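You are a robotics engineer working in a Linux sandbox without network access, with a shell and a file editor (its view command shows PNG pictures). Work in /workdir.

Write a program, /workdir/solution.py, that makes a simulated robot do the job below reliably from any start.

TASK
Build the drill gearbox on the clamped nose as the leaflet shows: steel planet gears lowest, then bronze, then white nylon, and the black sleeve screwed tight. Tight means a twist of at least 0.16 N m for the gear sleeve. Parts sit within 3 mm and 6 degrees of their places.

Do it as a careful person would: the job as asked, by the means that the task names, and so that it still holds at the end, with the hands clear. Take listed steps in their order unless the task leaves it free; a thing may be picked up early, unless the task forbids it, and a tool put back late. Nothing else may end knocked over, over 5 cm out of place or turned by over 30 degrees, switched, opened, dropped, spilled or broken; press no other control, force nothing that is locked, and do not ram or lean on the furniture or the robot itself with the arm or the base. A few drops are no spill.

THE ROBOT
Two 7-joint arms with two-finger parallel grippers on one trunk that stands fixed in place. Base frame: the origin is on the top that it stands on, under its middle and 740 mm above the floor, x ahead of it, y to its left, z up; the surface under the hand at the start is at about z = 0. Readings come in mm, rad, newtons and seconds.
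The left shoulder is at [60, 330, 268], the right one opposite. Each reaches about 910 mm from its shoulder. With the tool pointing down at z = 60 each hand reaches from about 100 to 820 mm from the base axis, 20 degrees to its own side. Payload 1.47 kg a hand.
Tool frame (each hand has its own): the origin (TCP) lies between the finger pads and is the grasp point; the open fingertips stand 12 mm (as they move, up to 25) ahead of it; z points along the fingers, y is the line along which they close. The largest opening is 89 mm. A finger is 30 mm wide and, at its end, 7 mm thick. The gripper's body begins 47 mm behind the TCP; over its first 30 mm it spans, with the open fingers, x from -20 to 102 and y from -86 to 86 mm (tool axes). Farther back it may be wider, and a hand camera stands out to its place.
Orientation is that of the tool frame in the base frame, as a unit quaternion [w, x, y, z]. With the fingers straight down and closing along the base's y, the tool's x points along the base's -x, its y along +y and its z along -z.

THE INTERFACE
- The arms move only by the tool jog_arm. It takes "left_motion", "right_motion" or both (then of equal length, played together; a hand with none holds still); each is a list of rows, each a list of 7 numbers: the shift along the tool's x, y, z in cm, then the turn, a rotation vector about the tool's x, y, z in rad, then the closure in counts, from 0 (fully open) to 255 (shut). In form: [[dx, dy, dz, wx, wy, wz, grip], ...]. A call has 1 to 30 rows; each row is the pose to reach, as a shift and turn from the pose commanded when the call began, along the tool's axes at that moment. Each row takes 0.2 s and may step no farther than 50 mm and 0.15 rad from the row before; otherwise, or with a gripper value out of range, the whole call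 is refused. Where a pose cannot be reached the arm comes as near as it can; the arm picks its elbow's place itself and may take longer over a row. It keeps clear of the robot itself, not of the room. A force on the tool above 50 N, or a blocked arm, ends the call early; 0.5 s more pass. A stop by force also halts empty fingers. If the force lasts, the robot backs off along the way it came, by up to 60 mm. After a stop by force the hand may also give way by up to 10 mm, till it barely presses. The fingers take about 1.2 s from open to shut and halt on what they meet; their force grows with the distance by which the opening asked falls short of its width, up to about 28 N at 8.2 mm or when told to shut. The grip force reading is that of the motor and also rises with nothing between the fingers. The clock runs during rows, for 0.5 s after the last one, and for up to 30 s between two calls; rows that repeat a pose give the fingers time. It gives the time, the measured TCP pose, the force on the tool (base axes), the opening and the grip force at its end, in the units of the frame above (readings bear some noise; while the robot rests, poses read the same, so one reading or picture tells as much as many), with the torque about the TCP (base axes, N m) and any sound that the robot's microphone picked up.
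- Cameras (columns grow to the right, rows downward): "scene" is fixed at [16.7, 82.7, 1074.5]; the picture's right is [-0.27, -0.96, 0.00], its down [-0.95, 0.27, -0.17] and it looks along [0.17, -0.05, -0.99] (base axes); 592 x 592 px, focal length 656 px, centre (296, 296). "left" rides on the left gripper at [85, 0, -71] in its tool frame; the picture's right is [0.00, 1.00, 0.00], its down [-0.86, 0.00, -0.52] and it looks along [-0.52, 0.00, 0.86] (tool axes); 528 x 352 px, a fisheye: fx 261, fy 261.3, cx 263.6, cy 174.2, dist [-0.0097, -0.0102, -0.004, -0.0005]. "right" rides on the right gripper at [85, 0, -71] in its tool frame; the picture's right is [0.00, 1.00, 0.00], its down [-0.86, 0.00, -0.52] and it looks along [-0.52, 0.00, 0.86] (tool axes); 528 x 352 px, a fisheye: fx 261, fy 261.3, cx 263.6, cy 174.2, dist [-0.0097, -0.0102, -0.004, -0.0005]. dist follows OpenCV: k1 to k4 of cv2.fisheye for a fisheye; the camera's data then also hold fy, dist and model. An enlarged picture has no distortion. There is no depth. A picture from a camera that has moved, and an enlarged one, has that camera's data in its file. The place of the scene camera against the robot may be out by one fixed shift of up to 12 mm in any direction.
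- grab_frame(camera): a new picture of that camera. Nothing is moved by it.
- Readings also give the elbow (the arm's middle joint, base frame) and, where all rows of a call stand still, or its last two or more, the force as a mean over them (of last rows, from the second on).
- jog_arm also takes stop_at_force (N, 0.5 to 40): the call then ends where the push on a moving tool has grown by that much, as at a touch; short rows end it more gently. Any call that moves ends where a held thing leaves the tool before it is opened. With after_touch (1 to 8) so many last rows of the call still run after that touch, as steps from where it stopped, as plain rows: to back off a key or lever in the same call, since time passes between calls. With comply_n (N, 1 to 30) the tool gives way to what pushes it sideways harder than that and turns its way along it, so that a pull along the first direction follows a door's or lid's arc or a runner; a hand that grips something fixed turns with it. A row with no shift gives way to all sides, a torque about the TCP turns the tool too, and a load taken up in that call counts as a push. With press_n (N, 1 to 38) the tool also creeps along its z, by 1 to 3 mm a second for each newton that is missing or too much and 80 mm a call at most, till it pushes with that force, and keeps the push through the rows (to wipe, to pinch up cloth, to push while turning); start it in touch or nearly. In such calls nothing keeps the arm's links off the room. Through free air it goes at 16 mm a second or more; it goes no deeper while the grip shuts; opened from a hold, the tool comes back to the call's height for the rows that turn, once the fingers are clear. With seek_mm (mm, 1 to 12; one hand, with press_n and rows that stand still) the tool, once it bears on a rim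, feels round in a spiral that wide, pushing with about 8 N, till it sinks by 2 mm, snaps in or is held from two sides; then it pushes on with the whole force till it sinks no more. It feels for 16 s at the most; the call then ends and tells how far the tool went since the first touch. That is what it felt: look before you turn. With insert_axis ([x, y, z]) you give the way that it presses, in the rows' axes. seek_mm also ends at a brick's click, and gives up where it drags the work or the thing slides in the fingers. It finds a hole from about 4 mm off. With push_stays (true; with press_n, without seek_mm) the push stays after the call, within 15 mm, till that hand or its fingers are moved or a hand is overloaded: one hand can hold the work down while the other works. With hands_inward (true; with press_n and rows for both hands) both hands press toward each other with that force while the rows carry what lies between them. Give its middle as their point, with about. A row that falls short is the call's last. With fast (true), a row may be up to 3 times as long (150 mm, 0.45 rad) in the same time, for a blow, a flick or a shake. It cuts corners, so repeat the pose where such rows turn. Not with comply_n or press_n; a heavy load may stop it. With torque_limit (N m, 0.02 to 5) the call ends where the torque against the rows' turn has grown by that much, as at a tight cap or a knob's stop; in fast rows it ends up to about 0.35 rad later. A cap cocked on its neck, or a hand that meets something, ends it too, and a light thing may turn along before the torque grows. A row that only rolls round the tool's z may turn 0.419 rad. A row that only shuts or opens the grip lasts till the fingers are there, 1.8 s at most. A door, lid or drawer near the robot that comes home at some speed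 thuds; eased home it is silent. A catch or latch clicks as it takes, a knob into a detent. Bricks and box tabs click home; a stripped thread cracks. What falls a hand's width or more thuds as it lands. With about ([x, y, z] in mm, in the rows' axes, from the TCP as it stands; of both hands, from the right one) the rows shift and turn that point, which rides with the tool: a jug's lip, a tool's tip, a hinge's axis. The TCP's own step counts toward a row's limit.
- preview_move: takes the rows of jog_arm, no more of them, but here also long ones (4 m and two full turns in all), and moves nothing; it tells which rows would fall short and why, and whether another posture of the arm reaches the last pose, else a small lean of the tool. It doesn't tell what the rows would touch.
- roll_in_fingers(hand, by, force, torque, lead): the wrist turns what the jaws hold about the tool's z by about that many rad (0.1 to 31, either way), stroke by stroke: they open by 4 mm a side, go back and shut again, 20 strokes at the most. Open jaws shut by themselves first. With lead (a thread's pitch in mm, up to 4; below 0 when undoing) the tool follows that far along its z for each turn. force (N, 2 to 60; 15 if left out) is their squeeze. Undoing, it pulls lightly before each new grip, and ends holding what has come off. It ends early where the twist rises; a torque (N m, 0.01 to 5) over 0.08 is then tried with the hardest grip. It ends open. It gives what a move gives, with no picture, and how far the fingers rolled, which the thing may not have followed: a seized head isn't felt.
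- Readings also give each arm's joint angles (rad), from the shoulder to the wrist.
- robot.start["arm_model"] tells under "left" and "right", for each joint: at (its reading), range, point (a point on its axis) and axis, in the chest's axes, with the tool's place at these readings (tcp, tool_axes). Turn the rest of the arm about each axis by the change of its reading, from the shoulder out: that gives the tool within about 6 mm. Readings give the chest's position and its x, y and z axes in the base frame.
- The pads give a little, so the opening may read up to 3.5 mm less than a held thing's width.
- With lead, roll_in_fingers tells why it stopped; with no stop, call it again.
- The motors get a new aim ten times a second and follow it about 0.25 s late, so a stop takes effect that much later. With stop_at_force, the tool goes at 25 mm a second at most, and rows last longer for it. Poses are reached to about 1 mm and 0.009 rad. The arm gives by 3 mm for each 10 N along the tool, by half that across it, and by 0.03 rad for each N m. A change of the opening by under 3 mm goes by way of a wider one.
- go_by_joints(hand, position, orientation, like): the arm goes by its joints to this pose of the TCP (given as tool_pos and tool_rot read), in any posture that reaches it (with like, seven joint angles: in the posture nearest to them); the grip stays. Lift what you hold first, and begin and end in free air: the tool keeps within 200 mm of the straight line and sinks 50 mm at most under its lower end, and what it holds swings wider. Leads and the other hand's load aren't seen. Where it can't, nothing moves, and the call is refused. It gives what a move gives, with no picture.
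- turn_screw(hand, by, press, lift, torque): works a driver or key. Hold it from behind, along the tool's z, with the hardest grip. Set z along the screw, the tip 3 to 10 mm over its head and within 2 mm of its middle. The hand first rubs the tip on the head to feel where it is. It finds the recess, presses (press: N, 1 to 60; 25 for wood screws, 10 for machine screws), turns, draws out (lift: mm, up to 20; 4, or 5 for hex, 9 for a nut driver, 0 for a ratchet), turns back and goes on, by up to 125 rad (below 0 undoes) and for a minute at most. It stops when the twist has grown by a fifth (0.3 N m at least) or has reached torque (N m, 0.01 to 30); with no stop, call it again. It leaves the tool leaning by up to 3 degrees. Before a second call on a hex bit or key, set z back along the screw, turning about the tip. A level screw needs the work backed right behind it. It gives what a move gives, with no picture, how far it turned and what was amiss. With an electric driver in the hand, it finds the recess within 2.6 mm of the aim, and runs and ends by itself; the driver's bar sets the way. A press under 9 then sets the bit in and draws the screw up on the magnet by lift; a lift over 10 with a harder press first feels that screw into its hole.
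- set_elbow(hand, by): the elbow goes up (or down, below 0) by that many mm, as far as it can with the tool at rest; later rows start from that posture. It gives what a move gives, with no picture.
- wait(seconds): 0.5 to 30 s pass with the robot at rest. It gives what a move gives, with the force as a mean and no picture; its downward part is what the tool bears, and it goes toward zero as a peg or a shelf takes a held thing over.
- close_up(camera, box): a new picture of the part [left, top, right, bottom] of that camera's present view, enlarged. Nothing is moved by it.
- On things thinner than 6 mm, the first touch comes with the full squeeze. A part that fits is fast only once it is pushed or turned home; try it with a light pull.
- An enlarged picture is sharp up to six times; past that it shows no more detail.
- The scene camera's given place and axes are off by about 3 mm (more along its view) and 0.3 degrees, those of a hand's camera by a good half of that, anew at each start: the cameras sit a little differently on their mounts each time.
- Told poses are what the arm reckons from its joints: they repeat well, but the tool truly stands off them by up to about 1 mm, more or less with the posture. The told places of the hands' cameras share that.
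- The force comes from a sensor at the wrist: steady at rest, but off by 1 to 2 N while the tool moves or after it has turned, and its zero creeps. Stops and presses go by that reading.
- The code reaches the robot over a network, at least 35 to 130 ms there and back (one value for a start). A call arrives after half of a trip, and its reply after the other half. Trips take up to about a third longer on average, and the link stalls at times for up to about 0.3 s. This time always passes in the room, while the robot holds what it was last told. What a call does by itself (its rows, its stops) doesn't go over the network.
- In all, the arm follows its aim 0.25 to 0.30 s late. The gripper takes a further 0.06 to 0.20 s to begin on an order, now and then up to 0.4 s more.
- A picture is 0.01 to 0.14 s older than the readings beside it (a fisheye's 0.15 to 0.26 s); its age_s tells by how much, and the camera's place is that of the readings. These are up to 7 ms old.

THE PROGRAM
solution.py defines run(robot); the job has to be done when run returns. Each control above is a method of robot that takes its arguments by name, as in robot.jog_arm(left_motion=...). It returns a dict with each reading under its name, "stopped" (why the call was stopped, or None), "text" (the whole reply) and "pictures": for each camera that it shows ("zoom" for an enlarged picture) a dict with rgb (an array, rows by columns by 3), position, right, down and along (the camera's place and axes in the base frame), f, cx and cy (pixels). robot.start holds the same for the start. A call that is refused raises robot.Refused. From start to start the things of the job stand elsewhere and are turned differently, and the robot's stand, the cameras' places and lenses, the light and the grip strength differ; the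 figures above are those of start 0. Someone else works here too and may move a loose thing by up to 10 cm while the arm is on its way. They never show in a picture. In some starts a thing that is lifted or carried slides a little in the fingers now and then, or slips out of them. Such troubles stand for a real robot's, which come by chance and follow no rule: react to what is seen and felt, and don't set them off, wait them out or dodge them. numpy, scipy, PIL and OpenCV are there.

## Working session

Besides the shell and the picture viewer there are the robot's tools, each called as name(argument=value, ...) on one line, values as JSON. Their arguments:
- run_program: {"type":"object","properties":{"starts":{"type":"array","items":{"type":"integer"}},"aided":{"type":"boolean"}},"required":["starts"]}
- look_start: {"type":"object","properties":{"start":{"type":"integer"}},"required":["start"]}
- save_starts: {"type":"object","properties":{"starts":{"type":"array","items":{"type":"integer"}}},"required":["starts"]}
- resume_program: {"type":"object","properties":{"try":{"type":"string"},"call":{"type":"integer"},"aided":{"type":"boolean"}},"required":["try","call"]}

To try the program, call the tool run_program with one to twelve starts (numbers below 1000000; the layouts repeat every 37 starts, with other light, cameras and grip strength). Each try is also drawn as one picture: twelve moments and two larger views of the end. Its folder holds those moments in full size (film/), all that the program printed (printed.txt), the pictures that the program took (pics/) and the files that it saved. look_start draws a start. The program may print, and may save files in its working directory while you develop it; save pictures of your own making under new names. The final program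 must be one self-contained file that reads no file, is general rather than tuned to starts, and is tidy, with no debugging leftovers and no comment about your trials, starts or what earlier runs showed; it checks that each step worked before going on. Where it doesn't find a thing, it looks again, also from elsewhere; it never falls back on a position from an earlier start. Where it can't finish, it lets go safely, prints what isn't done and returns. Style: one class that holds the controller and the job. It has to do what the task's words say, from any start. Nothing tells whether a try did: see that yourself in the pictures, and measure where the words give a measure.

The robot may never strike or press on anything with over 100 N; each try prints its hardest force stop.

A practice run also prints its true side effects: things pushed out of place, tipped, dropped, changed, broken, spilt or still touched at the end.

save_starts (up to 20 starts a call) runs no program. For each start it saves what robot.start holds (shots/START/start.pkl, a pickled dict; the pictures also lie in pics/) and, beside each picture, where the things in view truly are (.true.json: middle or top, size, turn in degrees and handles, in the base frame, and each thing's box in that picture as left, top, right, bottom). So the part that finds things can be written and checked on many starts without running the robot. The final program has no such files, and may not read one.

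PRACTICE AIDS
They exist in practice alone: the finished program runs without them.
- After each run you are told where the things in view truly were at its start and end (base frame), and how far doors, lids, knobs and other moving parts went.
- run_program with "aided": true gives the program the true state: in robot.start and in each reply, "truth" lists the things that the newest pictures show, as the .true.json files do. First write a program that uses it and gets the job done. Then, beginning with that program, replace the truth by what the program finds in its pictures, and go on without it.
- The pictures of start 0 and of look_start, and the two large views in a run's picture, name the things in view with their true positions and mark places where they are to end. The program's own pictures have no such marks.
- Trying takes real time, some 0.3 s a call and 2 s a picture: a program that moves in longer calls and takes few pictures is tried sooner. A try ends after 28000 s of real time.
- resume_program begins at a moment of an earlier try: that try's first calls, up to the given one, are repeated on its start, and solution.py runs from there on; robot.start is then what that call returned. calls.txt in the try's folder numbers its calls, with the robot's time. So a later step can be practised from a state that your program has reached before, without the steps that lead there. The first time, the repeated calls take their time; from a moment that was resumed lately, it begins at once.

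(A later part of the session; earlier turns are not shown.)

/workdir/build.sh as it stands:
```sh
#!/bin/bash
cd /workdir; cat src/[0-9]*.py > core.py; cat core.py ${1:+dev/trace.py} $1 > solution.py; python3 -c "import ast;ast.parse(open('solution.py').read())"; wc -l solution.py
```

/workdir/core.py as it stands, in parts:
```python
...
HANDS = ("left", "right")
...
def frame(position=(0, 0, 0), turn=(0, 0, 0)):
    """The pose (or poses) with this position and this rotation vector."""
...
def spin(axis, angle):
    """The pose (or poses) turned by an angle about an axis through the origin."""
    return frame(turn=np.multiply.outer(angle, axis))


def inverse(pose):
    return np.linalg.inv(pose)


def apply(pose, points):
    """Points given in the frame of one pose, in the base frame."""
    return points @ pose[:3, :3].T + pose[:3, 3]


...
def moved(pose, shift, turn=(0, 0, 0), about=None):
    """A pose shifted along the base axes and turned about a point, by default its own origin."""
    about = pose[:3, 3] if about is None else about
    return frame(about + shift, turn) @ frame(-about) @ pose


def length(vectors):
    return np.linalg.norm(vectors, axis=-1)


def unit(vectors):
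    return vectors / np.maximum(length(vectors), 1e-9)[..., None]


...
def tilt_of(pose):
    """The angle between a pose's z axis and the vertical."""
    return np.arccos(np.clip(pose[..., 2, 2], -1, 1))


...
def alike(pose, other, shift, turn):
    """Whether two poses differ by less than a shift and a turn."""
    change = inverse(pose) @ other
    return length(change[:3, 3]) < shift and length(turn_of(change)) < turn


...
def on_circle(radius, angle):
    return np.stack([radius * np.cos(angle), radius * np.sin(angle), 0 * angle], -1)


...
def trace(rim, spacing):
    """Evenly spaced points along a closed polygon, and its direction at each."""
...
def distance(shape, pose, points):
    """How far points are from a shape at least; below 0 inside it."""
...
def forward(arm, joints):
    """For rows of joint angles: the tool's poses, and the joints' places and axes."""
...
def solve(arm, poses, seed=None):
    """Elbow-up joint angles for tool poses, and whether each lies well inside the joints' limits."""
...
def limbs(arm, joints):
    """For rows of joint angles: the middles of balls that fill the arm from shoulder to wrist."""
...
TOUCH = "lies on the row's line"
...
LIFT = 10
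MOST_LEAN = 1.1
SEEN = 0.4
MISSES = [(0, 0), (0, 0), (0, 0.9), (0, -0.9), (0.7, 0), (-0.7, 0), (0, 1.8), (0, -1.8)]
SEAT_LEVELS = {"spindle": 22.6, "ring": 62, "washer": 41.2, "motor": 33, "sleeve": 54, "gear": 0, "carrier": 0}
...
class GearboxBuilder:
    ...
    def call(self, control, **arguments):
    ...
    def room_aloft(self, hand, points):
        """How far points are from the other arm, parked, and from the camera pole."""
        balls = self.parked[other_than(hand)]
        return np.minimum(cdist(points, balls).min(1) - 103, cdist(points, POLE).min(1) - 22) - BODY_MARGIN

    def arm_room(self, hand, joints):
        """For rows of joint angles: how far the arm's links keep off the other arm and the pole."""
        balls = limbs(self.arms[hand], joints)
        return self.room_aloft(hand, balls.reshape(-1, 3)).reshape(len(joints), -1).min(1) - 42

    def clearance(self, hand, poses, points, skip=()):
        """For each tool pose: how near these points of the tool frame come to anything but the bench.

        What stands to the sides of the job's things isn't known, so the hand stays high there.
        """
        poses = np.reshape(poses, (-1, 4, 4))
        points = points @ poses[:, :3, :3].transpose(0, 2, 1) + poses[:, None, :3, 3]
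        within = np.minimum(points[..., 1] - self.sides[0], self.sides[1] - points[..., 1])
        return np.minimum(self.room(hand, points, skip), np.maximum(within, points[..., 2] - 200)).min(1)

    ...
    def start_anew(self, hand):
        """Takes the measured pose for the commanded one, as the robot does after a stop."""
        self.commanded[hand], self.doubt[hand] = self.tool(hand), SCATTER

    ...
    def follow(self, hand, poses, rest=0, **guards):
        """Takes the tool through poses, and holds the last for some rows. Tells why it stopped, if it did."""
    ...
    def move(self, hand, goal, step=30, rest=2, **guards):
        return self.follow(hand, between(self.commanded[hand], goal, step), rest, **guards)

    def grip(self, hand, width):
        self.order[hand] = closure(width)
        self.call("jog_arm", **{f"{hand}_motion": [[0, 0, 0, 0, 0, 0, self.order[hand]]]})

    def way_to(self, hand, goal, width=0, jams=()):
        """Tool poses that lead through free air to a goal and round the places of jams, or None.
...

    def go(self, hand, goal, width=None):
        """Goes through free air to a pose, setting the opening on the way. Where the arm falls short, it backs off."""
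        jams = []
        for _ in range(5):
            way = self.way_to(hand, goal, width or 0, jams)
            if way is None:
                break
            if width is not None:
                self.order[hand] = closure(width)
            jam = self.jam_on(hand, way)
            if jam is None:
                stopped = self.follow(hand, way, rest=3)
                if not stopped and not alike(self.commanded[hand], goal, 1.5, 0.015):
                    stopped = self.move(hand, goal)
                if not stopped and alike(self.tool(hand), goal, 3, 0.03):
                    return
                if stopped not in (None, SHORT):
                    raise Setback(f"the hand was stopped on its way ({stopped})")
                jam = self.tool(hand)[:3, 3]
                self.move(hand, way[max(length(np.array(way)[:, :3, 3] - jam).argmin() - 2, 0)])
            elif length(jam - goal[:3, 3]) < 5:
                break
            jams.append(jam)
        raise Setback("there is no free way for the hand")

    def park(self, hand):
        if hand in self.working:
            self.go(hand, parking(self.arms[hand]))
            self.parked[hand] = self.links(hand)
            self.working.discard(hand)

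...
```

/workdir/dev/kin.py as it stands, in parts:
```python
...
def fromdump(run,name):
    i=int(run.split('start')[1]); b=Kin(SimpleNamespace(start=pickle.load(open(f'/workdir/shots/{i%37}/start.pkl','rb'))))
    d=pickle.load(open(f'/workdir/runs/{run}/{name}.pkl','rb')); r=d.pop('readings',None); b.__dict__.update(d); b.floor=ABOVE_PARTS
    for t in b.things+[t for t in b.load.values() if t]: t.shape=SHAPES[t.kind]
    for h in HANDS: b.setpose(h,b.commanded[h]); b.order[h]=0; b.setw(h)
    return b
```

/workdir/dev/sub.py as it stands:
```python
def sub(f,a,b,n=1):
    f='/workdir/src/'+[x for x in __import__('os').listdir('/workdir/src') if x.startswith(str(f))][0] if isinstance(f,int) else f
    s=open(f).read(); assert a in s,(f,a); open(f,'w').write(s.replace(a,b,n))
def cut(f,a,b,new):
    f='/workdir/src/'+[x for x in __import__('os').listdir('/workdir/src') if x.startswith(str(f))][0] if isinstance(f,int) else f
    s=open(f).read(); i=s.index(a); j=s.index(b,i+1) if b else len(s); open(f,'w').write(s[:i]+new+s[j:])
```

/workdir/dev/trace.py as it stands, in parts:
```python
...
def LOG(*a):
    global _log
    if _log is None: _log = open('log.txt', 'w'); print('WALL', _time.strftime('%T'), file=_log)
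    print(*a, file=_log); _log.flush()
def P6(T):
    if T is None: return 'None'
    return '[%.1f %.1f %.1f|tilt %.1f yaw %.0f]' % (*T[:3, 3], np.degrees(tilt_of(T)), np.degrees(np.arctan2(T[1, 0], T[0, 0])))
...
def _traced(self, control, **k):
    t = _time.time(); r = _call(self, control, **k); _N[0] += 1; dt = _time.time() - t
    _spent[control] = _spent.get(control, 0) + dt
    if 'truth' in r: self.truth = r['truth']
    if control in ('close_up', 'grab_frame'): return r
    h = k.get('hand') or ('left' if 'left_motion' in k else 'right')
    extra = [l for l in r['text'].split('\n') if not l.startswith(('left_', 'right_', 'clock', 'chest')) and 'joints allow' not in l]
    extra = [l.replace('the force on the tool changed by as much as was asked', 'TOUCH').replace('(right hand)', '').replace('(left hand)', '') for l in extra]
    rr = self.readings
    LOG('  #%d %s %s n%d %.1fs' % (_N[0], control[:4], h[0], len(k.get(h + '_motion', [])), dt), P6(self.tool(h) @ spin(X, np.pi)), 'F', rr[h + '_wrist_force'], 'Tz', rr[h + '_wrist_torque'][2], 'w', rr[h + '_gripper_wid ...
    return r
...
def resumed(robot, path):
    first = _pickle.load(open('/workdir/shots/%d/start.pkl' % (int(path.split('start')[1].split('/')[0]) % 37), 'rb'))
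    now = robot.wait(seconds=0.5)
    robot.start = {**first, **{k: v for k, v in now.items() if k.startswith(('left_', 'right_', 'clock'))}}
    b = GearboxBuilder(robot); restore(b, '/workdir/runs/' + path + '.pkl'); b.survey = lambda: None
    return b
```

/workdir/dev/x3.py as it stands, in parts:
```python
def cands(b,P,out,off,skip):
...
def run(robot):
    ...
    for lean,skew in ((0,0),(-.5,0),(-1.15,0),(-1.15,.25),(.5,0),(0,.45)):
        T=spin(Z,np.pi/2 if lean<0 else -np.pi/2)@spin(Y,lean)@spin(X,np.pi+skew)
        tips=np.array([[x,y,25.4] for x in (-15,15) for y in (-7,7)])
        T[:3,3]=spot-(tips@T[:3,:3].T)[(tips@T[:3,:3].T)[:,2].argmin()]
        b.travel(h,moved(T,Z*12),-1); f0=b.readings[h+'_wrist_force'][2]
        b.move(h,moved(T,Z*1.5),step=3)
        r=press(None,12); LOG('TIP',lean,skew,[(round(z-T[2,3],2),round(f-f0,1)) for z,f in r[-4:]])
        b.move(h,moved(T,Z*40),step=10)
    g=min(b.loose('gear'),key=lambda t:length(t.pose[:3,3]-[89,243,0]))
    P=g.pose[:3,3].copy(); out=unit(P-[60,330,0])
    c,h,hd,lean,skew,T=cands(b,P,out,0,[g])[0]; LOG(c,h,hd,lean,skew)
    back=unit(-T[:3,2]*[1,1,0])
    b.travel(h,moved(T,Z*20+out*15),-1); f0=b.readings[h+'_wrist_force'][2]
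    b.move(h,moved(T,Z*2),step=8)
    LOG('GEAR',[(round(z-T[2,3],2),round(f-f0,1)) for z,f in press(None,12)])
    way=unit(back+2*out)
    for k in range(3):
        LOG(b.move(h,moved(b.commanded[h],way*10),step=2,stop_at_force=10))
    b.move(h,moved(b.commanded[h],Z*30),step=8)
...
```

```bash
cd /workdir; tail -3 runs/039_start47/log.txt | cut -c100-500; sed -n 2,22p runs/039_start47/log.txt | cut -c1-130; grep -c "leant" runs/03[0-6]*/log.txt | grep -v ":0"
```

```text
1.17 ['every row is in reach']
0.94 ['the right forearm leant on something, up to 35 N', 'head pan, tilt: [0.063, 1.155]', 'hardest press of base, trunk or arm so far: 34 N']
.09 ['the right forearm leant on something, up to 33 N', 'head pan, tilt: [0.063, 1.155]', 'hardest press of base, trunk or arm so far: 34 N']
  #1 prev l n22 0.2s [208.1 67.1 125.6|tilt 0.6 yaw 59] F [-0.3, -0.2, 0.0] Tz -0.01 w 20.2 0.0 q3 1.17 ['every row is in reach']
  #2 jog_ l n25 3.0s [287.0 646.8 330.1|tilt 0.3 yaw 54] F [-0.3, 0.3, -0.3] Tz -0.01 w 88.9 0.0 q3 0.03 ['head pan, tilt: [0.063,
  #3 jog_ l n3 0.6s [286.9 646.8 327.7|tilt 0.3 yaw 54] F [-0.5, 0.0, -0.2] Tz 0.0 w 88.9 0.1 q3 0.03 ['head pan, tilt: [0.063, 1.
  #4 jog_ l n1 1.0s [286.9 646.8 327.6|tilt 0.3 yaw 54] F [-0.5, 0.0, -0.2] Tz 0.0 w 0.0 20.6 q3 0.03 ['head pan, tilt: [0.063, 1.
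  #5 jog_ r n1 1.0s [287.0 -647.3 327.9|tilt 0.1 yaw -54] F [-0.4, 0.1, 1.0] Tz 0.0 w 0.0 22.8 q3 -0.46 ['head pan, tilt: [0.063, 
spot [360.  40.   0.]
  #6 prev r n25 0.6s [287.0 -647.3 327.9|tilt 0.1 yaw -54] F [-0.4, 0.1, 1.0] Tz 0.0 w 0.0 22.8 q3 -0.46 ['every row is in reach']
  #7 jog_ r n28 3.4s [352.6 25.0 37.3|tilt 0.2 yaw -90] F [-0.2, 0.4, 0.6] Tz -0.01 w 0.0 22.1 q3 0.47 ['head pan, tilt: [0.063, 1
  #8 jog_ r n6 0.9s [353.2 25.1 26.7|tilt 0.2 yaw -90] F [-0.1, 0.3, 0.7] Tz -0.01 w 0.0 22.0 q3 0.46 ['head pan, tilt: [0.063, 1.
  #9 jog_ r n3 0.9s [353.2 25.1 26.7|tilt 0.2 yaw -90] F [-0.2, 0.1, 0.5] Tz -0.01 w 0.0 22.3 q3 0.46 ['head pan, tilt: [0.063, 1.
  #10 jog_ r n3 0.6s [353.0 25.2 25.8|tilt 0.2 yaw -90] F [-0.3, 0.6, 0.6] Tz -0.01 w 0.0 22.4 q3 0.45 ['head pan, tilt: [0.063, 1
  #11 jog_ r n3 0.6s [352.9 25.2 25.8|tilt 0.2 yaw -90] F [-0.3, 0.5, 0.4] Tz 0.0 w 0.0 21.8 q3 0.45 ['head pan, tilt: [0.063, 1.1
  #12 jog_ r n3 0.6s [353.3 25.3 24.6|tilt 0.2 yaw -90] F [-0.2, 0.6, 0.5] Tz 0.0 w 0.0 22.2 q3 0.45 ['head pan, tilt: [0.063, 1.1
  #13 jog_ r n3 0.6s [353.3 25.3 24.7|tilt 0.2 yaw -90] F [-0.1, 0.4, 0.3] Tz -0.01 w 0.0 22.5 q3 0.45 ['head pan, tilt: [0.063, 1
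  #14 jog_ r n3 0.7s [353.3 25.4 24.6|tilt 0.2 yaw -90] F [-0.6, -0.2, 3.1] Tz -0.01 w 0.0 22.7 q3 0.45 ['head pan, tilt: [0.063, 
  #15 jog_ r n3 0.7s [353.3 25.4 24.6|tilt 0.2 yaw -90] F [-0.7, -0.1, 3.1] Tz -0.01 w 0.0 22.5 q3 0.45 ['head pan, tilt: [0.063, 
  #16 jog_ r n3 0.7s [353.4 25.4 24.5|tilt 0.2 yaw -90] F [-1.6, -1.5, 5.8] Tz -0.01 w 0.0 22.2 q3 0.45 ['head pan, tilt: [0.063, 
TIP 0 0 [(np.float64(-0.7), -0.3), (np.float64(-0.8), 2.5), (np.float64(-0.8), 2.5), (np.float64(-0.9), 5.2)]
  #17 jog_ r n7 1.2s [352.5 25.0 64.8|tilt 0.2 yaw -90] F [-0.3, 0.8, 0.2] Tz -0.01 w 0.0 22.6 q3 0.50 ['head pan, tilt: [0.063, 1
  #18 prev r n19 0.3s [352.5 25.0 64.8|tilt 0.2 yaw -90] F [-0.3, 0.8, 0.2] Tz -0.01 w 0.0 22.6 q3 0.50 ['every row is in reach']
  #19 jog_ r n30 4.0s [360.9 47.1 43.6|tilt 27.8 yaw 74] F [-0.4, 0.3, 1.1] Tz -0.01 w 0.0 22.1 q3 1.04 ['head pan, tilt: [0.063, 
```

```bash
cd /workdir; cat > dev/u6.py <<'E'
from kin import *
b=fromdump('036_start47','s03'); arm=b.arms['right']
T=frame([371,24.1,41.6])@spin(Z,np.radians(93))@spin(Y,-1.15)@spin(X,np.pi)
q=solve(arm,T)[0][0]
for q3 in (0,.3,.6,.94):
    q[2]=q3; q=solve(arm,T,q)[0][0]
    tool,pl,ax=forward(arm,q[None]); print(q, '\n', pl[0,3:].round(), apply(inverse(T),pl[0,4:]).round().tolist(), ax[0,5])
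    B=limbs(arm,q[None])[0]
    print([(t.kind,round(distance(t.shape,t.pose,B).min())) for t in b.things if distance(t.shape,t.pose,B).min()<130])
for t in b.things:
    if t.kind in('leaflet','tray','block'): print(t.kind,P6(t.pose))
E
./py u6.py; ls runs/039_start47/film
```

```text
[ 0.49  0.42  0.    2.44  1.87  1.05 -2.84] 
 [[ 207. -252.  515.]
 [ 359. -172.  209.]
 [ 359. -172.  209.]
 [ 378. -112.  103.]] [[73.0, -23.0, -247.0], [73.0, -23.0, -247.0], [-0.0, -0.0, -150.0]] [0.95 0.17 0.27]
[('block', 78), ('washer', 111)]
[ 0.19  0.44  0.3   2.43  1.82  0.94 -2.87] 
 [[ 223. -283.  513.]
 [ 361. -172.  209.]
 [ 361. -172.  209.]
 [ 378. -112.  103.]] [[73.0, -21.0, -247.0], [73.0, -21.0, -247.0], [-0.0, -0.0, -150.0]] [0.96 0.16 0.25]
[('block', 78), ('washer', 111)]
[-0.11  0.5   0.6   2.42  1.77  0.8  -2.9 ] 
 [[ 241. -320.  504.]
 [ 363. -172.  210.]
 [ 363. -172.  210.]
 [ 378. -112.  103.]] [[74.0, -18.0, -247.0], [74.0, -18.0, -247.0], [-0.0, -0.0, -150.0]] [0.97 0.15 0.22]
[('block', 78), ('washer', 111)]
[-0.44  0.69  0.94  2.41  1.69  0.57 -2.95] 
 [[ 268. -380.  475.]
 [ 367. -171.  211.]
 [ 367. -171.  211.]
 [ 378. -112.  103.]] [[75.0, -15.0, -247.0], [75.0, -15.0, -247.0], [-0.0, -0.0, -150.0]] [0.98 0.13 0.17]
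[('block', 78), ('washer', 111)]
leaflet [468.00 168.00 0.00|tilt 35.0 yaw -4.3]
leaflet [480.00 -456.00 0.00|tilt 35.0 yaw -1.4]
tray [248.00 -292.00 0.00|tilt 0.0 yaw 0.2]
block [277.31 -74.75 -0.01|tilt 0.0 yaw -1.0]
00_392s.png
01_392s.png
02_414s.png
03_414s.png
04_414s.png
05_414s.png
06_436s.png
07_436s.png
08_436s.png
09_436s.png
10_455s.png
11_455s.png
```

View /workdir/runs/039_start47/film.png

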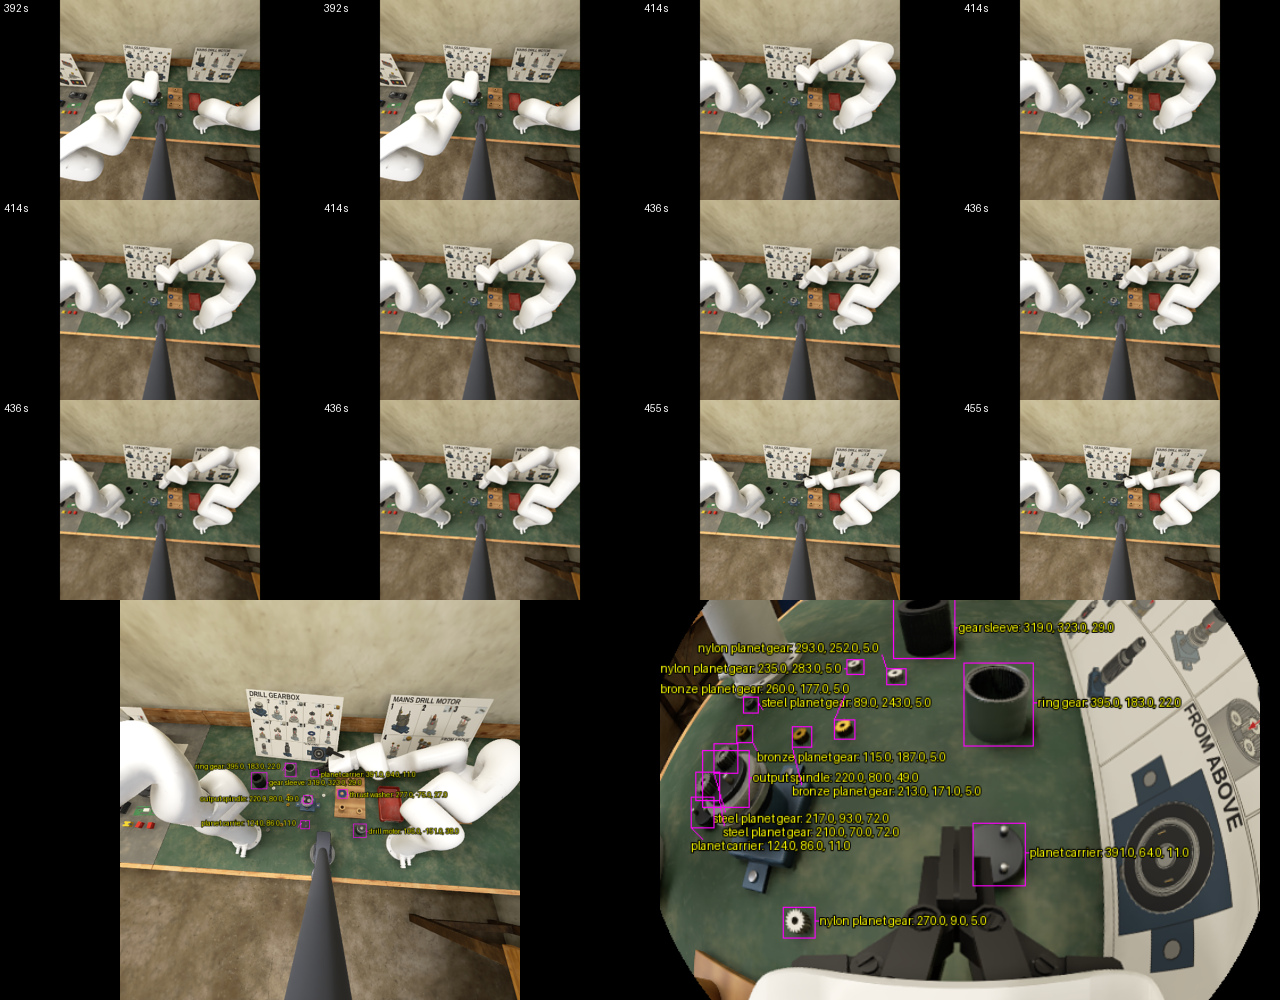

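```bash
cd /workdir; tail -4 runs/039_start47/calls.txt; cat > dev/x4.py <<'E'
def run(robot):
    r=robot.start; LOG(r['text'])
    b = resumed(robot, '036_start47/s03'); b.doubt={}
    q=np.array([b.readings['right_joint angles']]); LOG(forward(b.arms['right'],q)[1][0].round())
    LOG(b.readings['text'])
    robot.close_up(camera='scene',box=[280,120,592,432])
    robot.grab_frame(camera='left')
E
./build.sh dev/x4.py
```

```text
190 447.8 s jog_arm
191 448.9 s preview_move
192 453.4 s jog_arm
193 454.6 s jog_arm
1874 solution.py
```

resume_program(try="039_start47", call=192)

```text
start 47: the program ran to its end; ended at 455 s after 3 calls; force stops 0; side effects: mr scrap is still touched; picture: runs/040_start47/film.png
truly, at the start (base frame, mm): output spindle middle [238.0, 1.0, 14.0], turned -73.0 degrees; steel planet gear middle [315.0, 16.0, 5.0], turned 56.0 degrees; steel planet gear middle [89.0, 243.0, 5.0], turned 2.0 degrees; steel planet gear middle [307.0, 139.0, 5.0], turned -91.0 degrees; planet carrier middle [124.0, 86.0, 11.0], turned -24.0 degrees; bronze planet gear middle [115.0, 187.0, 5.0], turned -141.0 degrees; bronze planet gear middle [260.0, 177.0, 5.0], turned -109.0 degrees; bronze planet gear middle [213.0, 171.0, 5.0], turned -36.0 degrees; planet carrier middle [389.0, 63.0, 11.0], turned -179.0 degrees; nylon planet gear middle [270.0, 9.0, 5.0], turned -14.0 degrees; nylon planet gear middle [235.0, 283.0, 5.0], turned 123.0 degrees; nylon planet gear middle [293.0, 252.0, 5.0], turned -48.0 degrees; ring gear middle [395.0, 183.0, 22.0], turned -126.0 degrees; thrust washer middle [277.0, -75.0, 27.0], turned 89.0 degrees; drill motor middle [105.0, -151.0, 38.0], turned -92.0 degrees; gear sleeve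 middle [319.0, 323.0, 29.0], turned -23.0 degrees
truly, at the end (base frame, mm): output spindle middle [220.0, 80.0, 49.0], turned -136.0 degrees; steel planet gear middle [217.0, 93.0, 72.0], turned 137.0 degrees; steel planet gear middle [89.0, 243.0, 5.0], turned 2.0 degrees; steel planet gear middle [210.0, 70.0, 72.0], turned 70.0 degrees; planet carrier middle [124.0, 86.0, 11.0], turned -24.0 degrees; bronze planet gear middle [115.0, 187.0, 5.0], turned -141.0 degrees; bronze planet gear middle [260.0, 177.0, 5.0], turned -109.0 degrees; bronze planet gear middle [213.0, 171.0, 5.0], turned -36.0 degrees; planet carrier middle [391.0, 64.0, 11.0], turned -180.0 degrees; nylon planet gear middle [270.0, 9.0, 5.0], turned -14.0 degrees; nylon planet gear middle [235.0, 283.0, 5.0], turned 123.0 degrees; nylon planet gear middle [293.0, 252.0, 5.0], turned -48.0 degrees; ring gear middle [395.0, 183.0, 22.0], turned -126.0 degrees; thrust washer middle [277.0, -75.0, 27.0], turned 89.0 degrees; drill motor middle [105.0, -151.0, 38.0], turned -92.0 degrees; gear sleeve middle [319.0, 323.0, 29.0], turned -23.0 degrees
```

```bash
cd /workdir; grep -v "^left\|^chest" runs/040_start47/log.txt | cut -c1-200; ls runs/040_start47/pics
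```

```text
WALL 06:52:33
clock: 453.4
right_tool_pos: [371.7, 24.8, 41.9]
right_tool_rot: [-0.38, 0.588, 0.597, 0.391]
right_wrist_force: [-0.5, 0.3, 0.0]
right_mean force: [-0.56, 0.31, 0.02]
right_wrist_torque: [-0.03, -0.03, -0.07]
right_gripper_width: 0.0
right_finger_force: 22.2
right_joint angles: [-0.778, 1.344, 0.944, 2.527, -0.906, -0.234, -0.988]
right_elbow: [298.0, -505.1, 304.2]
right joints allow a turn about the tool's z of: [6.283, -2.793]
the right forearm leant on something, up to 35 N
head pan, tilt: [0.063, 1.155]
hardest press of base, trunk or arm so far: 34 N
[[  60. -330.  268.]
 [  60. -330.  268.]
 [ 263. -531.  333.]
 [ 298. -505.  303.]
 [ 307. -218.  102.]
 [ 307. -218.  102.]
 [ 370. -112.  102.]]
clock: 0.0
right_tool_pos: [461.8, -26.0, 307.1]
right_tool_rot: [0.0, 0.0, 1.0, 0.0]
right_wrist_force: [0.0, 0.0, 0.0]
right_wrist_torque: [0.0, 0.0, 0.0]
right_gripper_width: 88.8
right_finger_force: 0.1
right_joint angles: [0.504, 0.084, 0.15, 1.714, -0.014, 1.344, -2.484]
right_elbow: [123.1, -286.1, 556.1]
231_zoom.json
231_zoom.png
232_left.json
232_left.png
```

```bash
cd /workdir
cat > dev/ed.py <<'E'
from sub import *
sub(6,'''    def go(self, hand, goal, width=None):''','''    def raise_elbow(self, hand):
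        """Takes an elbow that has drifted out and down back up to where the plans have it."""
        arm = self.arms[hand]
        sag = forward(arm, solve(arm, self.tool(hand))[0])[1][0, 3, 2] - self.readings[f"{hand}_elbow"][2]
        if sag > 20:
            self.call("set_elbow", hand=hand, by=min(sag, 200))

    def take(self, hand, way):
        """Follows a way; piece by piece where the hand leans so far that the arm could sink with its elbow."""
        piece = 6 if tilt_of(np.array(way)).min() < np.pi - STEEP else len(way)
        for first in range(0, len(way), piece):
            if piece < len(way) or tilt_of(way[-1]) < np.pi - STEEP:
                self.raise_elbow(hand)
            stopped = self.follow(hand, way[first:first + piece], 3 * (first + piece >= len(way)))
            if stopped:
                return stopped
        return None if alike(self.commanded[hand], way[-1], 1.5, 0.015) else self.move(hand, way[-1])

    def go(self, hand, goal, width=None):''')
sub(6,'''                stopped = self.follow(hand, way, rest=3)
                if not stopped and not alike(self.commanded[hand], goal, 1.5, 0.015):
                    stopped = self.move(hand, goal)
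''','''                stopped = self.take(hand, way)
''')
cut(6,'    def arm_room(self','    def clearance(','''    def arm_room(self, hand, joints):
        """For rows of joint angles: how far the arm's links keep off the other arm, the pole and the bench's things."""
        balls = limbs(self.arms[hand], joints)
        gap = self.room_aloft(hand, balls.reshape(-1, 3)).reshape(balls.shape[:2]) - 42
        low = balls[..., 2] < 340
        for thing in self.things:
            near = low & (length(balls - apply(thing.pose, thing.shape.middle)) < thing.shape.size + 90)
            if near.any():
                gap[near] = np.minimum(gap[near], distance(thing.shape, thing.pose, balls[near]) - 58)
        return gap.min(1)

''')
sub(5,'MOST_LEAN = 1.1\n','MOST_LEAN = 1.1\nSTEEP = 0.6\n')
sub('/workdir/dev/trace.py',"'q3 %.2f' % rr[h + '_joint angles'][2]","'q3 %.2f q6 %.2f' % (rr[h + '_joint angles'][2], rr[h + '_joint angles'][5])")
sub('/workdir/dev/trace.py',"'clock', 'chest'))","'clock', 'chest', 'head pan'))")
sub('/workdir/dev/trace.py',".replace('(right hand)', '')",".replace(\"; the commanded pose now lies on the row's line, as far along as the tool got\", '').replace('; the commanded pose is now the measured one', '').replace('every row is in reach', 'ok').replace('(right hand)', '')")
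sub('/workdir/dev/trace.py',"b.survey = lambda: None\n","b.survey = lambda: None\n    for h in HANDS:\n        if not hasattr(b.doubt.get(h), 'shape') or not alike(b.commanded[h], b.tool(h), 2, .02): b.start_anew(h)\n")
cut('/workdir/dev/x3.py','    free=[p','    g=min(b.loose','')
sub('/workdir/dev/x3.py',"; b.doubt={}","")
sub('/workdir/dev/x3.py',"cands(b,P,out,0,[g])","cands(b,P,out,1,[g])")
E
./py ed.py; ./build.sh dev/x3.py
```

```text
1930 solution.py
```

resume_program(try="036_start47", call=161)

```text
start 47: the program ran to its end; ended at 440 s after 27 calls; force stops 0; side effects: none; picture: runs/041_start47/film.png
truly, at the start (base frame, mm): output spindle middle [238.0, 1.0, 14.0], turned -73.0 degrees; steel planet gear middle [315.0, 16.0, 5.0], turned 56.0 degrees; steel planet gear middle [89.0, 243.0, 5.0], turned 2.0 degrees; steel planet gear middle [307.0, 139.0, 5.0], turned -91.0 degrees; planet carrier middle [124.0, 86.0, 11.0], turned -24.0 degrees; bronze planet gear middle [115.0, 187.0, 5.0], turned -141.0 degrees; bronze planet gear middle [260.0, 177.0, 5.0], turned -109.0 degrees; bronze planet gear middle [213.0, 171.0, 5.0], turned -36.0 degrees; planet carrier middle [389.0, 63.0, 11.0], turned -179.0 degrees; nylon planet gear middle [270.0, 9.0, 5.0], turned -14.0 degrees; nylon planet gear middle [235.0, 283.0, 5.0], turned 123.0 degrees; nylon planet gear middle [293.0, 252.0, 5.0], turned -48.0 degrees; ring gear middle [395.0, 183.0, 22.0], turned -126.0 degrees; thrust washer middle [277.0, -75.0, 27.0], turned 89.0 degrees; drill motor middle [105.0, -151.0, 38.0], turned -92.0 degrees; gear sleeve middle [319.0, 323.0, 29.0], turned -23.0 degrees
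truly, at the end (base frame, mm): output spindle middle [220.0, 80.0, 49.0], turned -136.0 degrees; steel planet gear middle [217.0, 93.0, 72.0], turned 137.0 degrees; steel planet gear middle [88.0, 242.0, 5.0], turned 2.0 degrees; steel planet gear middle [210.0, 70.0, 72.0], turned 70.0 degrees; planet carrier middle [124.0, 86.0, 11.0], turned -24.0 degrees; bronze planet gear middle [115.0, 187.0, 5.0], turned -141.0 degrees; bronze planet gear middle [260.0, 177.0, 5.0], turned -109.0 degrees; bronze planet gear middle [213.0, 171.0, 5.0], turned -36.0 degrees; planet carrier middle [389.0, 63.0, 11.0], turned -179.0 degrees; nylon planet gear middle [270.0, 9.0, 5.0], turned -14.0 degrees; nylon planet gear middle [235.0, 283.0, 5.0], turned 123.0 degrees; nylon planet gear middle [293.0, 252.0, 5.0], turned -48.0 degrees; ring gear middle [395.0, 183.0, 22.0], turned -126.0 degrees; thrust washer middle [277.0, -75.0, 27.0], turned 89.0 degrees; drill motor middle [105.0, -151.0, 38.0], turned -92.0 degrees; gear sleeve middle [319.0, 323.0, 29.0], turned -23.0 degrees
```

```bash
cd /workdir; sed "s/np.float64//g" runs/041_start47/log.txt | tail -n +7| cut -c1-190
```

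```text
9.117618631867117 right 231 -1.2 0.2
  #6 prev r n19 1.6s [287.0 -647.3 327.9|tilt 0.1 yaw -54] F [-0.4, 0.2, 0.9] Tz 0.0 w 0.0 22.9 q3 -0.46 q6 1.39 ['ok']
  #7 jog_ r n6 1.0s [413.3 -534.1 303.0|tilt 8.8 yaw -16] F [-0.2, 0.4, 0.4] Tz -0.01 w 0.0 22.3 q3 -0.37 q6 1.44 
  #8 jog_ r n6 1.3s [490.0 -377.1 270.1|tilt 19.0 yaw 23] F [-0.3, 0.5, 0.7] Tz -0.01 w 0.0 22.3 q3 -0.23 q6 1.49 
  #9 jog_ r n6 1.0s [498.9 -189.4 231.6|tilt 30.7 yaw 61] F [-0.2, 1.2, 0.8] Tz 0.06 w 0.0 22.2 q3 -0.03 q6 1.52 
  #10 jog_ r n6 1.1s [433.1 -8.7 194.0|tilt 43.4 yaw 93] F [0.1, 0.6, 0.4] Tz 0.05 w 0.0 21.8 q3 0.21 q6 1.52 
  #11 jog_ r n6 1.0s [294.7 142.0 161.0|tilt 58.4 yaw 126] F [0.0, 0.4, -0.4] Tz 0.06 w 0.0 22.1 q3 0.43 q6 1.49 
  #12 jog_ r n6 1.3s [154.9 214.0 75.1|tilt 69.0 yaw 160] F [0.0, 0.3, -0.4] Tz 0.06 w 0.0 22.8 q3 0.55 q6 1.35 
  #13 jog_ r n5 0.8s [111.6 220.0 52.8|tilt 69.1 yaw 160] F [-0.2, 0.5, -0.5] Tz 0.07 w 0.0 22.2 q3 0.58 q6 1.24 
  #14 jog_ r n5 0.8s [106.8 233.6 34.4|tilt 69.0 yaw 160] F [0.2, 0.5, -0.5] Tz 0.09 w 0.0 22.5 q3 0.57 q6 1.23 
  #15 jog_ r n3 0.6s [106.8 233.6 34.5|tilt 69.0 yaw 160] F [0.3, 0.5, -0.4] Tz 0.09 w 0.0 22.2 q3 0.57 q6 1.23 
  #16 jog_ r n3 0.7s [107.1 233.6 33.2|tilt 69.0 yaw 160] F [0.2, 0.5, -0.5] Tz 0.08 w 0.0 22.2 q3 0.57 q6 1.23 
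  #17 jog_ r n3 0.6s [107.1 233.6 33.1|tilt 69.1 yaw 160] F [0.3, 0.6, -0.4] Tz 0.11 w 0.0 22.0 q3 0.57 q6 1.23 
  #18 jog_ r n3 0.6s [106.8 233.4 32.4|tilt 69.0 yaw 160] F [0.1, 0.6, -0.5] Tz 0.1 w 0.0 22.2 q3 0.57 q6 1.23 
  #19 jog_ r n3 0.6s [106.8 233.4 32.4|tilt 69.1 yaw 161] F [-0.1, 0.2, -0.5] Tz 0.04 w 0.0 22.3 q3 0.57 q6 1.23 
  #20 jog_ r n3 1.2s [106.6 233.0 31.4|tilt 69.1 yaw 160] F [0.0, 0.5, 2.4] Tz 0.07 w 0.0 22.9 q3 0.57 q6 1.22 
GEAR [((1.95), 0.1), ((0.65), 0.0), ((0.55), 0.1), ((-0.15), 0.0), ((-0.15), 0.0), ((-1.15), 2.9)]
  #21 jog_ r n8 1.3s [112.6 225.2 30.4|tilt 69.0 yaw 160] F [0.1, -0.2, 0.2] Tz -0.03 w 0.0 22.3 q3 0.56 q6 1.23 
None
  #22 jog_ r n8 1.1s [118.2 217.0 30.2|tilt 69.1 yaw 160] F [0.2, 0.4, 0.0] Tz 0.06 w 0.0 22.9 q3 0.56 q6 1.23 
None
  #23 jog_ r n8 1.3s [125.3 209.5 30.1|tilt 69.0 yaw 160] F [-0.1, -0.1, -0.1] Tz -0.01 w 0.0 22.8 q3 0.56 q6 1.24 
None
  #24 jog_ r n6 0.9s [125.1 209.3 61.1|tilt 69.1 yaw 160] F [-0.3, 0.1, -0.3] Tz 0.0 w 0.0 22.6 q3 0.56 q6 1.27 
expect [108.09 219.46   0.06]
```

```bash
cd /workdir; cat > dev/x5.py <<'E'
def run(robot):
    b = resumed(robot, '036_start47/s03')
    for h in HANDS: b.park(h)
    for h in HANDS: b.grip(h,-1)
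    b.things=[]; b.sides=[-900,900]; b.floor=0
    LOG(b.readings['left_joint angles'],b.readings['right_joint angles'])
    def probe(h,centre,al,z,leans,far,near):
        out=on_circle(1,np.radians(np.array(al)))
        for lean in leans:
            T=spin(Z,np.radians(al)+np.pi)@spin(Y,-lean)@spin(X,np.pi)
            T[:3,3]=np.array(centre,float)+Z*z-T[:3,:3]@[15,0,24.6]
            start=moved(T,out*far)
            if not solve(b.arms[h],np.array([start,moved(T,out*(near+25))]))[1].all(): continue
            way=b.way_to(h,moved(start,out*20+Z*20))
            if way is None: continue
            way=way[::-(len(way)//16+1)][::-1]; ds=np.linspace(far,near,13)
            way=way+[moved(T,out*d) for d in ds]
            rows=np.array(b.rows(h,way))
            for before, turn in zip(rows[:, 3:6], rows[1:, 3:6]):
                turn -= 2 * np.pi * unit(turn) * (length(turn - before) > np.pi)
            text=robot.preview_move(**{h+'_motion':rows.tolist()})['text']
            f=re.findall(r"row (\d+): ([^;]*); short by ([\d.]+) mm and ([\d.]+) rad", text)
            if not f: return '<%d'%near
            k=int(f[0][0])-1-(len(way)-len(ds))
            if k<0: continue
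            return '%.0f%s'%(ds[k]+float(f[0][2]),'' if 'body' in f[0][1] else '('+f[0][1][-12:]+')')
        return '-'
    R,L=[60,-330,0],[60,330,0]
    LOG('left at right base',[(a,probe('left',R,a,28,[1.0,.8],125,50)) for a in range(-15,136,15)])
    LOG('right at left base',[(a,probe('right',L,-a,28,[1.0,.8],125,50)) for a in range(-15,136,15)])
    LOG('left at own base',[(a,probe('left',L,-a,24,[.8,1.,.6],125,50)) for a in range(-15,136,15)])
    LOG('left at mast',[(a,probe('left',[0,0,0],a,28,[1.0,.8],125,35)) for a in range(-60,121,15)])
    for z in (60,100,140,180,230,270,320):
        LOG('z',z,'left at right base',[(a,probe('left',R,a,z,[1.5,1.3],190,50)) for a in (15,35,55,75,90,110)])
    for z in (50,70,95,120):
        LOG('z',z,'mast',[(a,probe('left',[0,0,0],a,z,[1.5,1.3,1.1],150,20)) for a in (-45,-20,0,20,45,70,90)])
E
./build.sh dev/x5.py
```

```text
1928 solution.py
```

resume_program(try="036_start47", call=161)

```text
start 47: the program ran to its end; ended at 498 s after 51 calls; force stops 0; side effects: none; picture: runs/042_start47/film.png
truly, at the start (base frame, mm): output spindle middle [238.0, 1.0, 14.0], turned -73.0 degrees; steel planet gear middle [315.0, 16.0, 5.0], turned 56.0 degrees; steel planet gear middle [89.0, 243.0, 5.0], turned 2.0 degrees; steel planet gear middle [307.0, 139.0, 5.0], turned -91.0 degrees; planet carrier middle [124.0, 86.0, 11.0], turned -24.0 degrees; bronze planet gear middle [115.0, 187.0, 5.0], turned -141.0 degrees; bronze planet gear middle [260.0, 177.0, 5.0], turned -109.0 degrees; bronze planet gear middle [213.0, 171.0, 5.0], turned -36.0 degrees; planet carrier middle [389.0, 63.0, 11.0], turned -179.0 degrees; nylon planet gear middle [270.0, 9.0, 5.0], turned -14.0 degrees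; nylon planet gear middle [235.0, 283.0, 5.0], turned 123.0 degrees; nylon planet gear middle [293.0, 252.0, 5.0], turned -48.0 degrees; ring gear middle [395.0, 183.0, 22.0], turned -126.0 degrees; thrust washer middle [277.0, -75.0, 27.0], turned 89.0 degrees; drill motor middle [105.0, -151.0, 38.0], turned -92.0 degrees; gear sleeve middle [319.0, 323.0, 29.0], turned -23.0 degrees
truly, at the end (base frame, mm): output spindle middle [220.0, 80.0, 49.0], turned -136.0 degrees; steel planet gear middle [217.0, 93.0, 72.0], turned 137.0 degrees; steel planet gear middle [89.0, 243.0, 5.0], turned 2.0 degrees; steel planet gear middle [210.0, 70.0, 72.0], turned 70.0 degrees; planet carrier middle [124.0, 86.0, 11.0], turned -24.0 degrees; bronze planet gear middle [115.0, 187.0, 5.0], turned -141.0 degrees; bronze planet gear middle [260.0, 177.0, 5.0], turned -109.0 degrees; bronze planet gear middle [213.0, 171.0, 5.0], turned -36.0 degrees; planet carrier middle [389.0, 63.0, 11.0], turned -179.0 degrees; nylon planet gear middle [270.0, 9.0, 5.0], turned -14.0 degrees; nylon planet gear middle [235.0, 283.0, 5.0], turned 123.0 degrees; nylon planet gear middle [293.0, 252.0, 5.0], turned -48.0 degrees; ring gear middle [395.0, 183.0, 22.0], turned -126.0 degrees; thrust washer middle [277.0, -75.0, 27.0], turned 89.0 degrees; drill motor middle [105.0, -151.0, 38.0], turned -92.0 degrees; gear sleeve middle [319.0, 323.0, 29.0], turned -23.0 degrees
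```

```bash
cd /workdir; grep -v '^  #' runs/042_start47/log.txt | tr -d "'" | cut -c1-330
```

```text
WALL 06:56:16
[-1.009, -0.305, 0.052, 2.065, 0.017, 1.384, -0.014] [-0.4, -0.344, -0.459, 2.061, -0.15, 1.393, 0.14]
left at right base [(-15, -), (0, -), (15, 77), (30, 75), (45, 72), (60, 68), (75, -), (90, -), (105, -), (120, -), (135, -)]
right at left base [(-15, -), (0, -), (15, 80), (30, 79), (45, 76), (60, 72), (75, -), (90, -), (105, -), (120, -), (135, -)]
left at own base [(-15, -), (0, -), (15, -), (30, -), (45, -), (60, -), (75, -), (90, -), (105, -), (120, -), (135, -)]
left at mast [(-60, -), (-45, -), (-30, 52), (-15, 54), (0, 54), (15, 55), (30, 55), (45, 55), (60, -), (75, -), (90, -), (105, -), (120, -)]
z 60 left at right base [(15, -), (35, 82), (55, -), (75, -), (90, -), (110, -)]
z 100 left at right base [(15, -), (35, 79), (55, 74), (75, -), (90, -), (110, -)]
z 140 left at right base [(15, -), (35, 71), (55, 68(he other arm)), (75, -), (90, -), (110, -)]
z 180 left at right base [(15, 71), (35, 65), (55, 72(he other arm)), (75, -), (90, -), (110, -)]
z 230 left at right base [(15, 69(he other arm)), (35, 83(he other arm)), (55, 123(he other arm)), (75, -), (90, -), (110, -)]
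z 270 left at right base [(15, 85(he other arm)), (35, 104(he other arm)), (55, 136(he other arm)), (75, -), (90, -), (110, -)]
z 320 left at right base [(15, 71(he other arm)), (35, 91(he other arm)), (55, 132(he other arm)), (75, -), (90, -), (110, -)]
z 50 mast [(-45, -), (-20, 53), (0, -), (20, -), (45, -), (70, -), (90, -)]
z 70 mast [(-45, -), (-20, 42), (0, 43), (20, -), (45, -), (70, -), (90, -)]
z 95 mast [(-45, 31), (-20, 32), (0, 32), (20, 32), (45, -), (70, -), (90, -)]
z 120 mast [(-45, <20), (-20, 31), (0, 25), (20, <20), (45, <20), (70, -), (90, -)]
```

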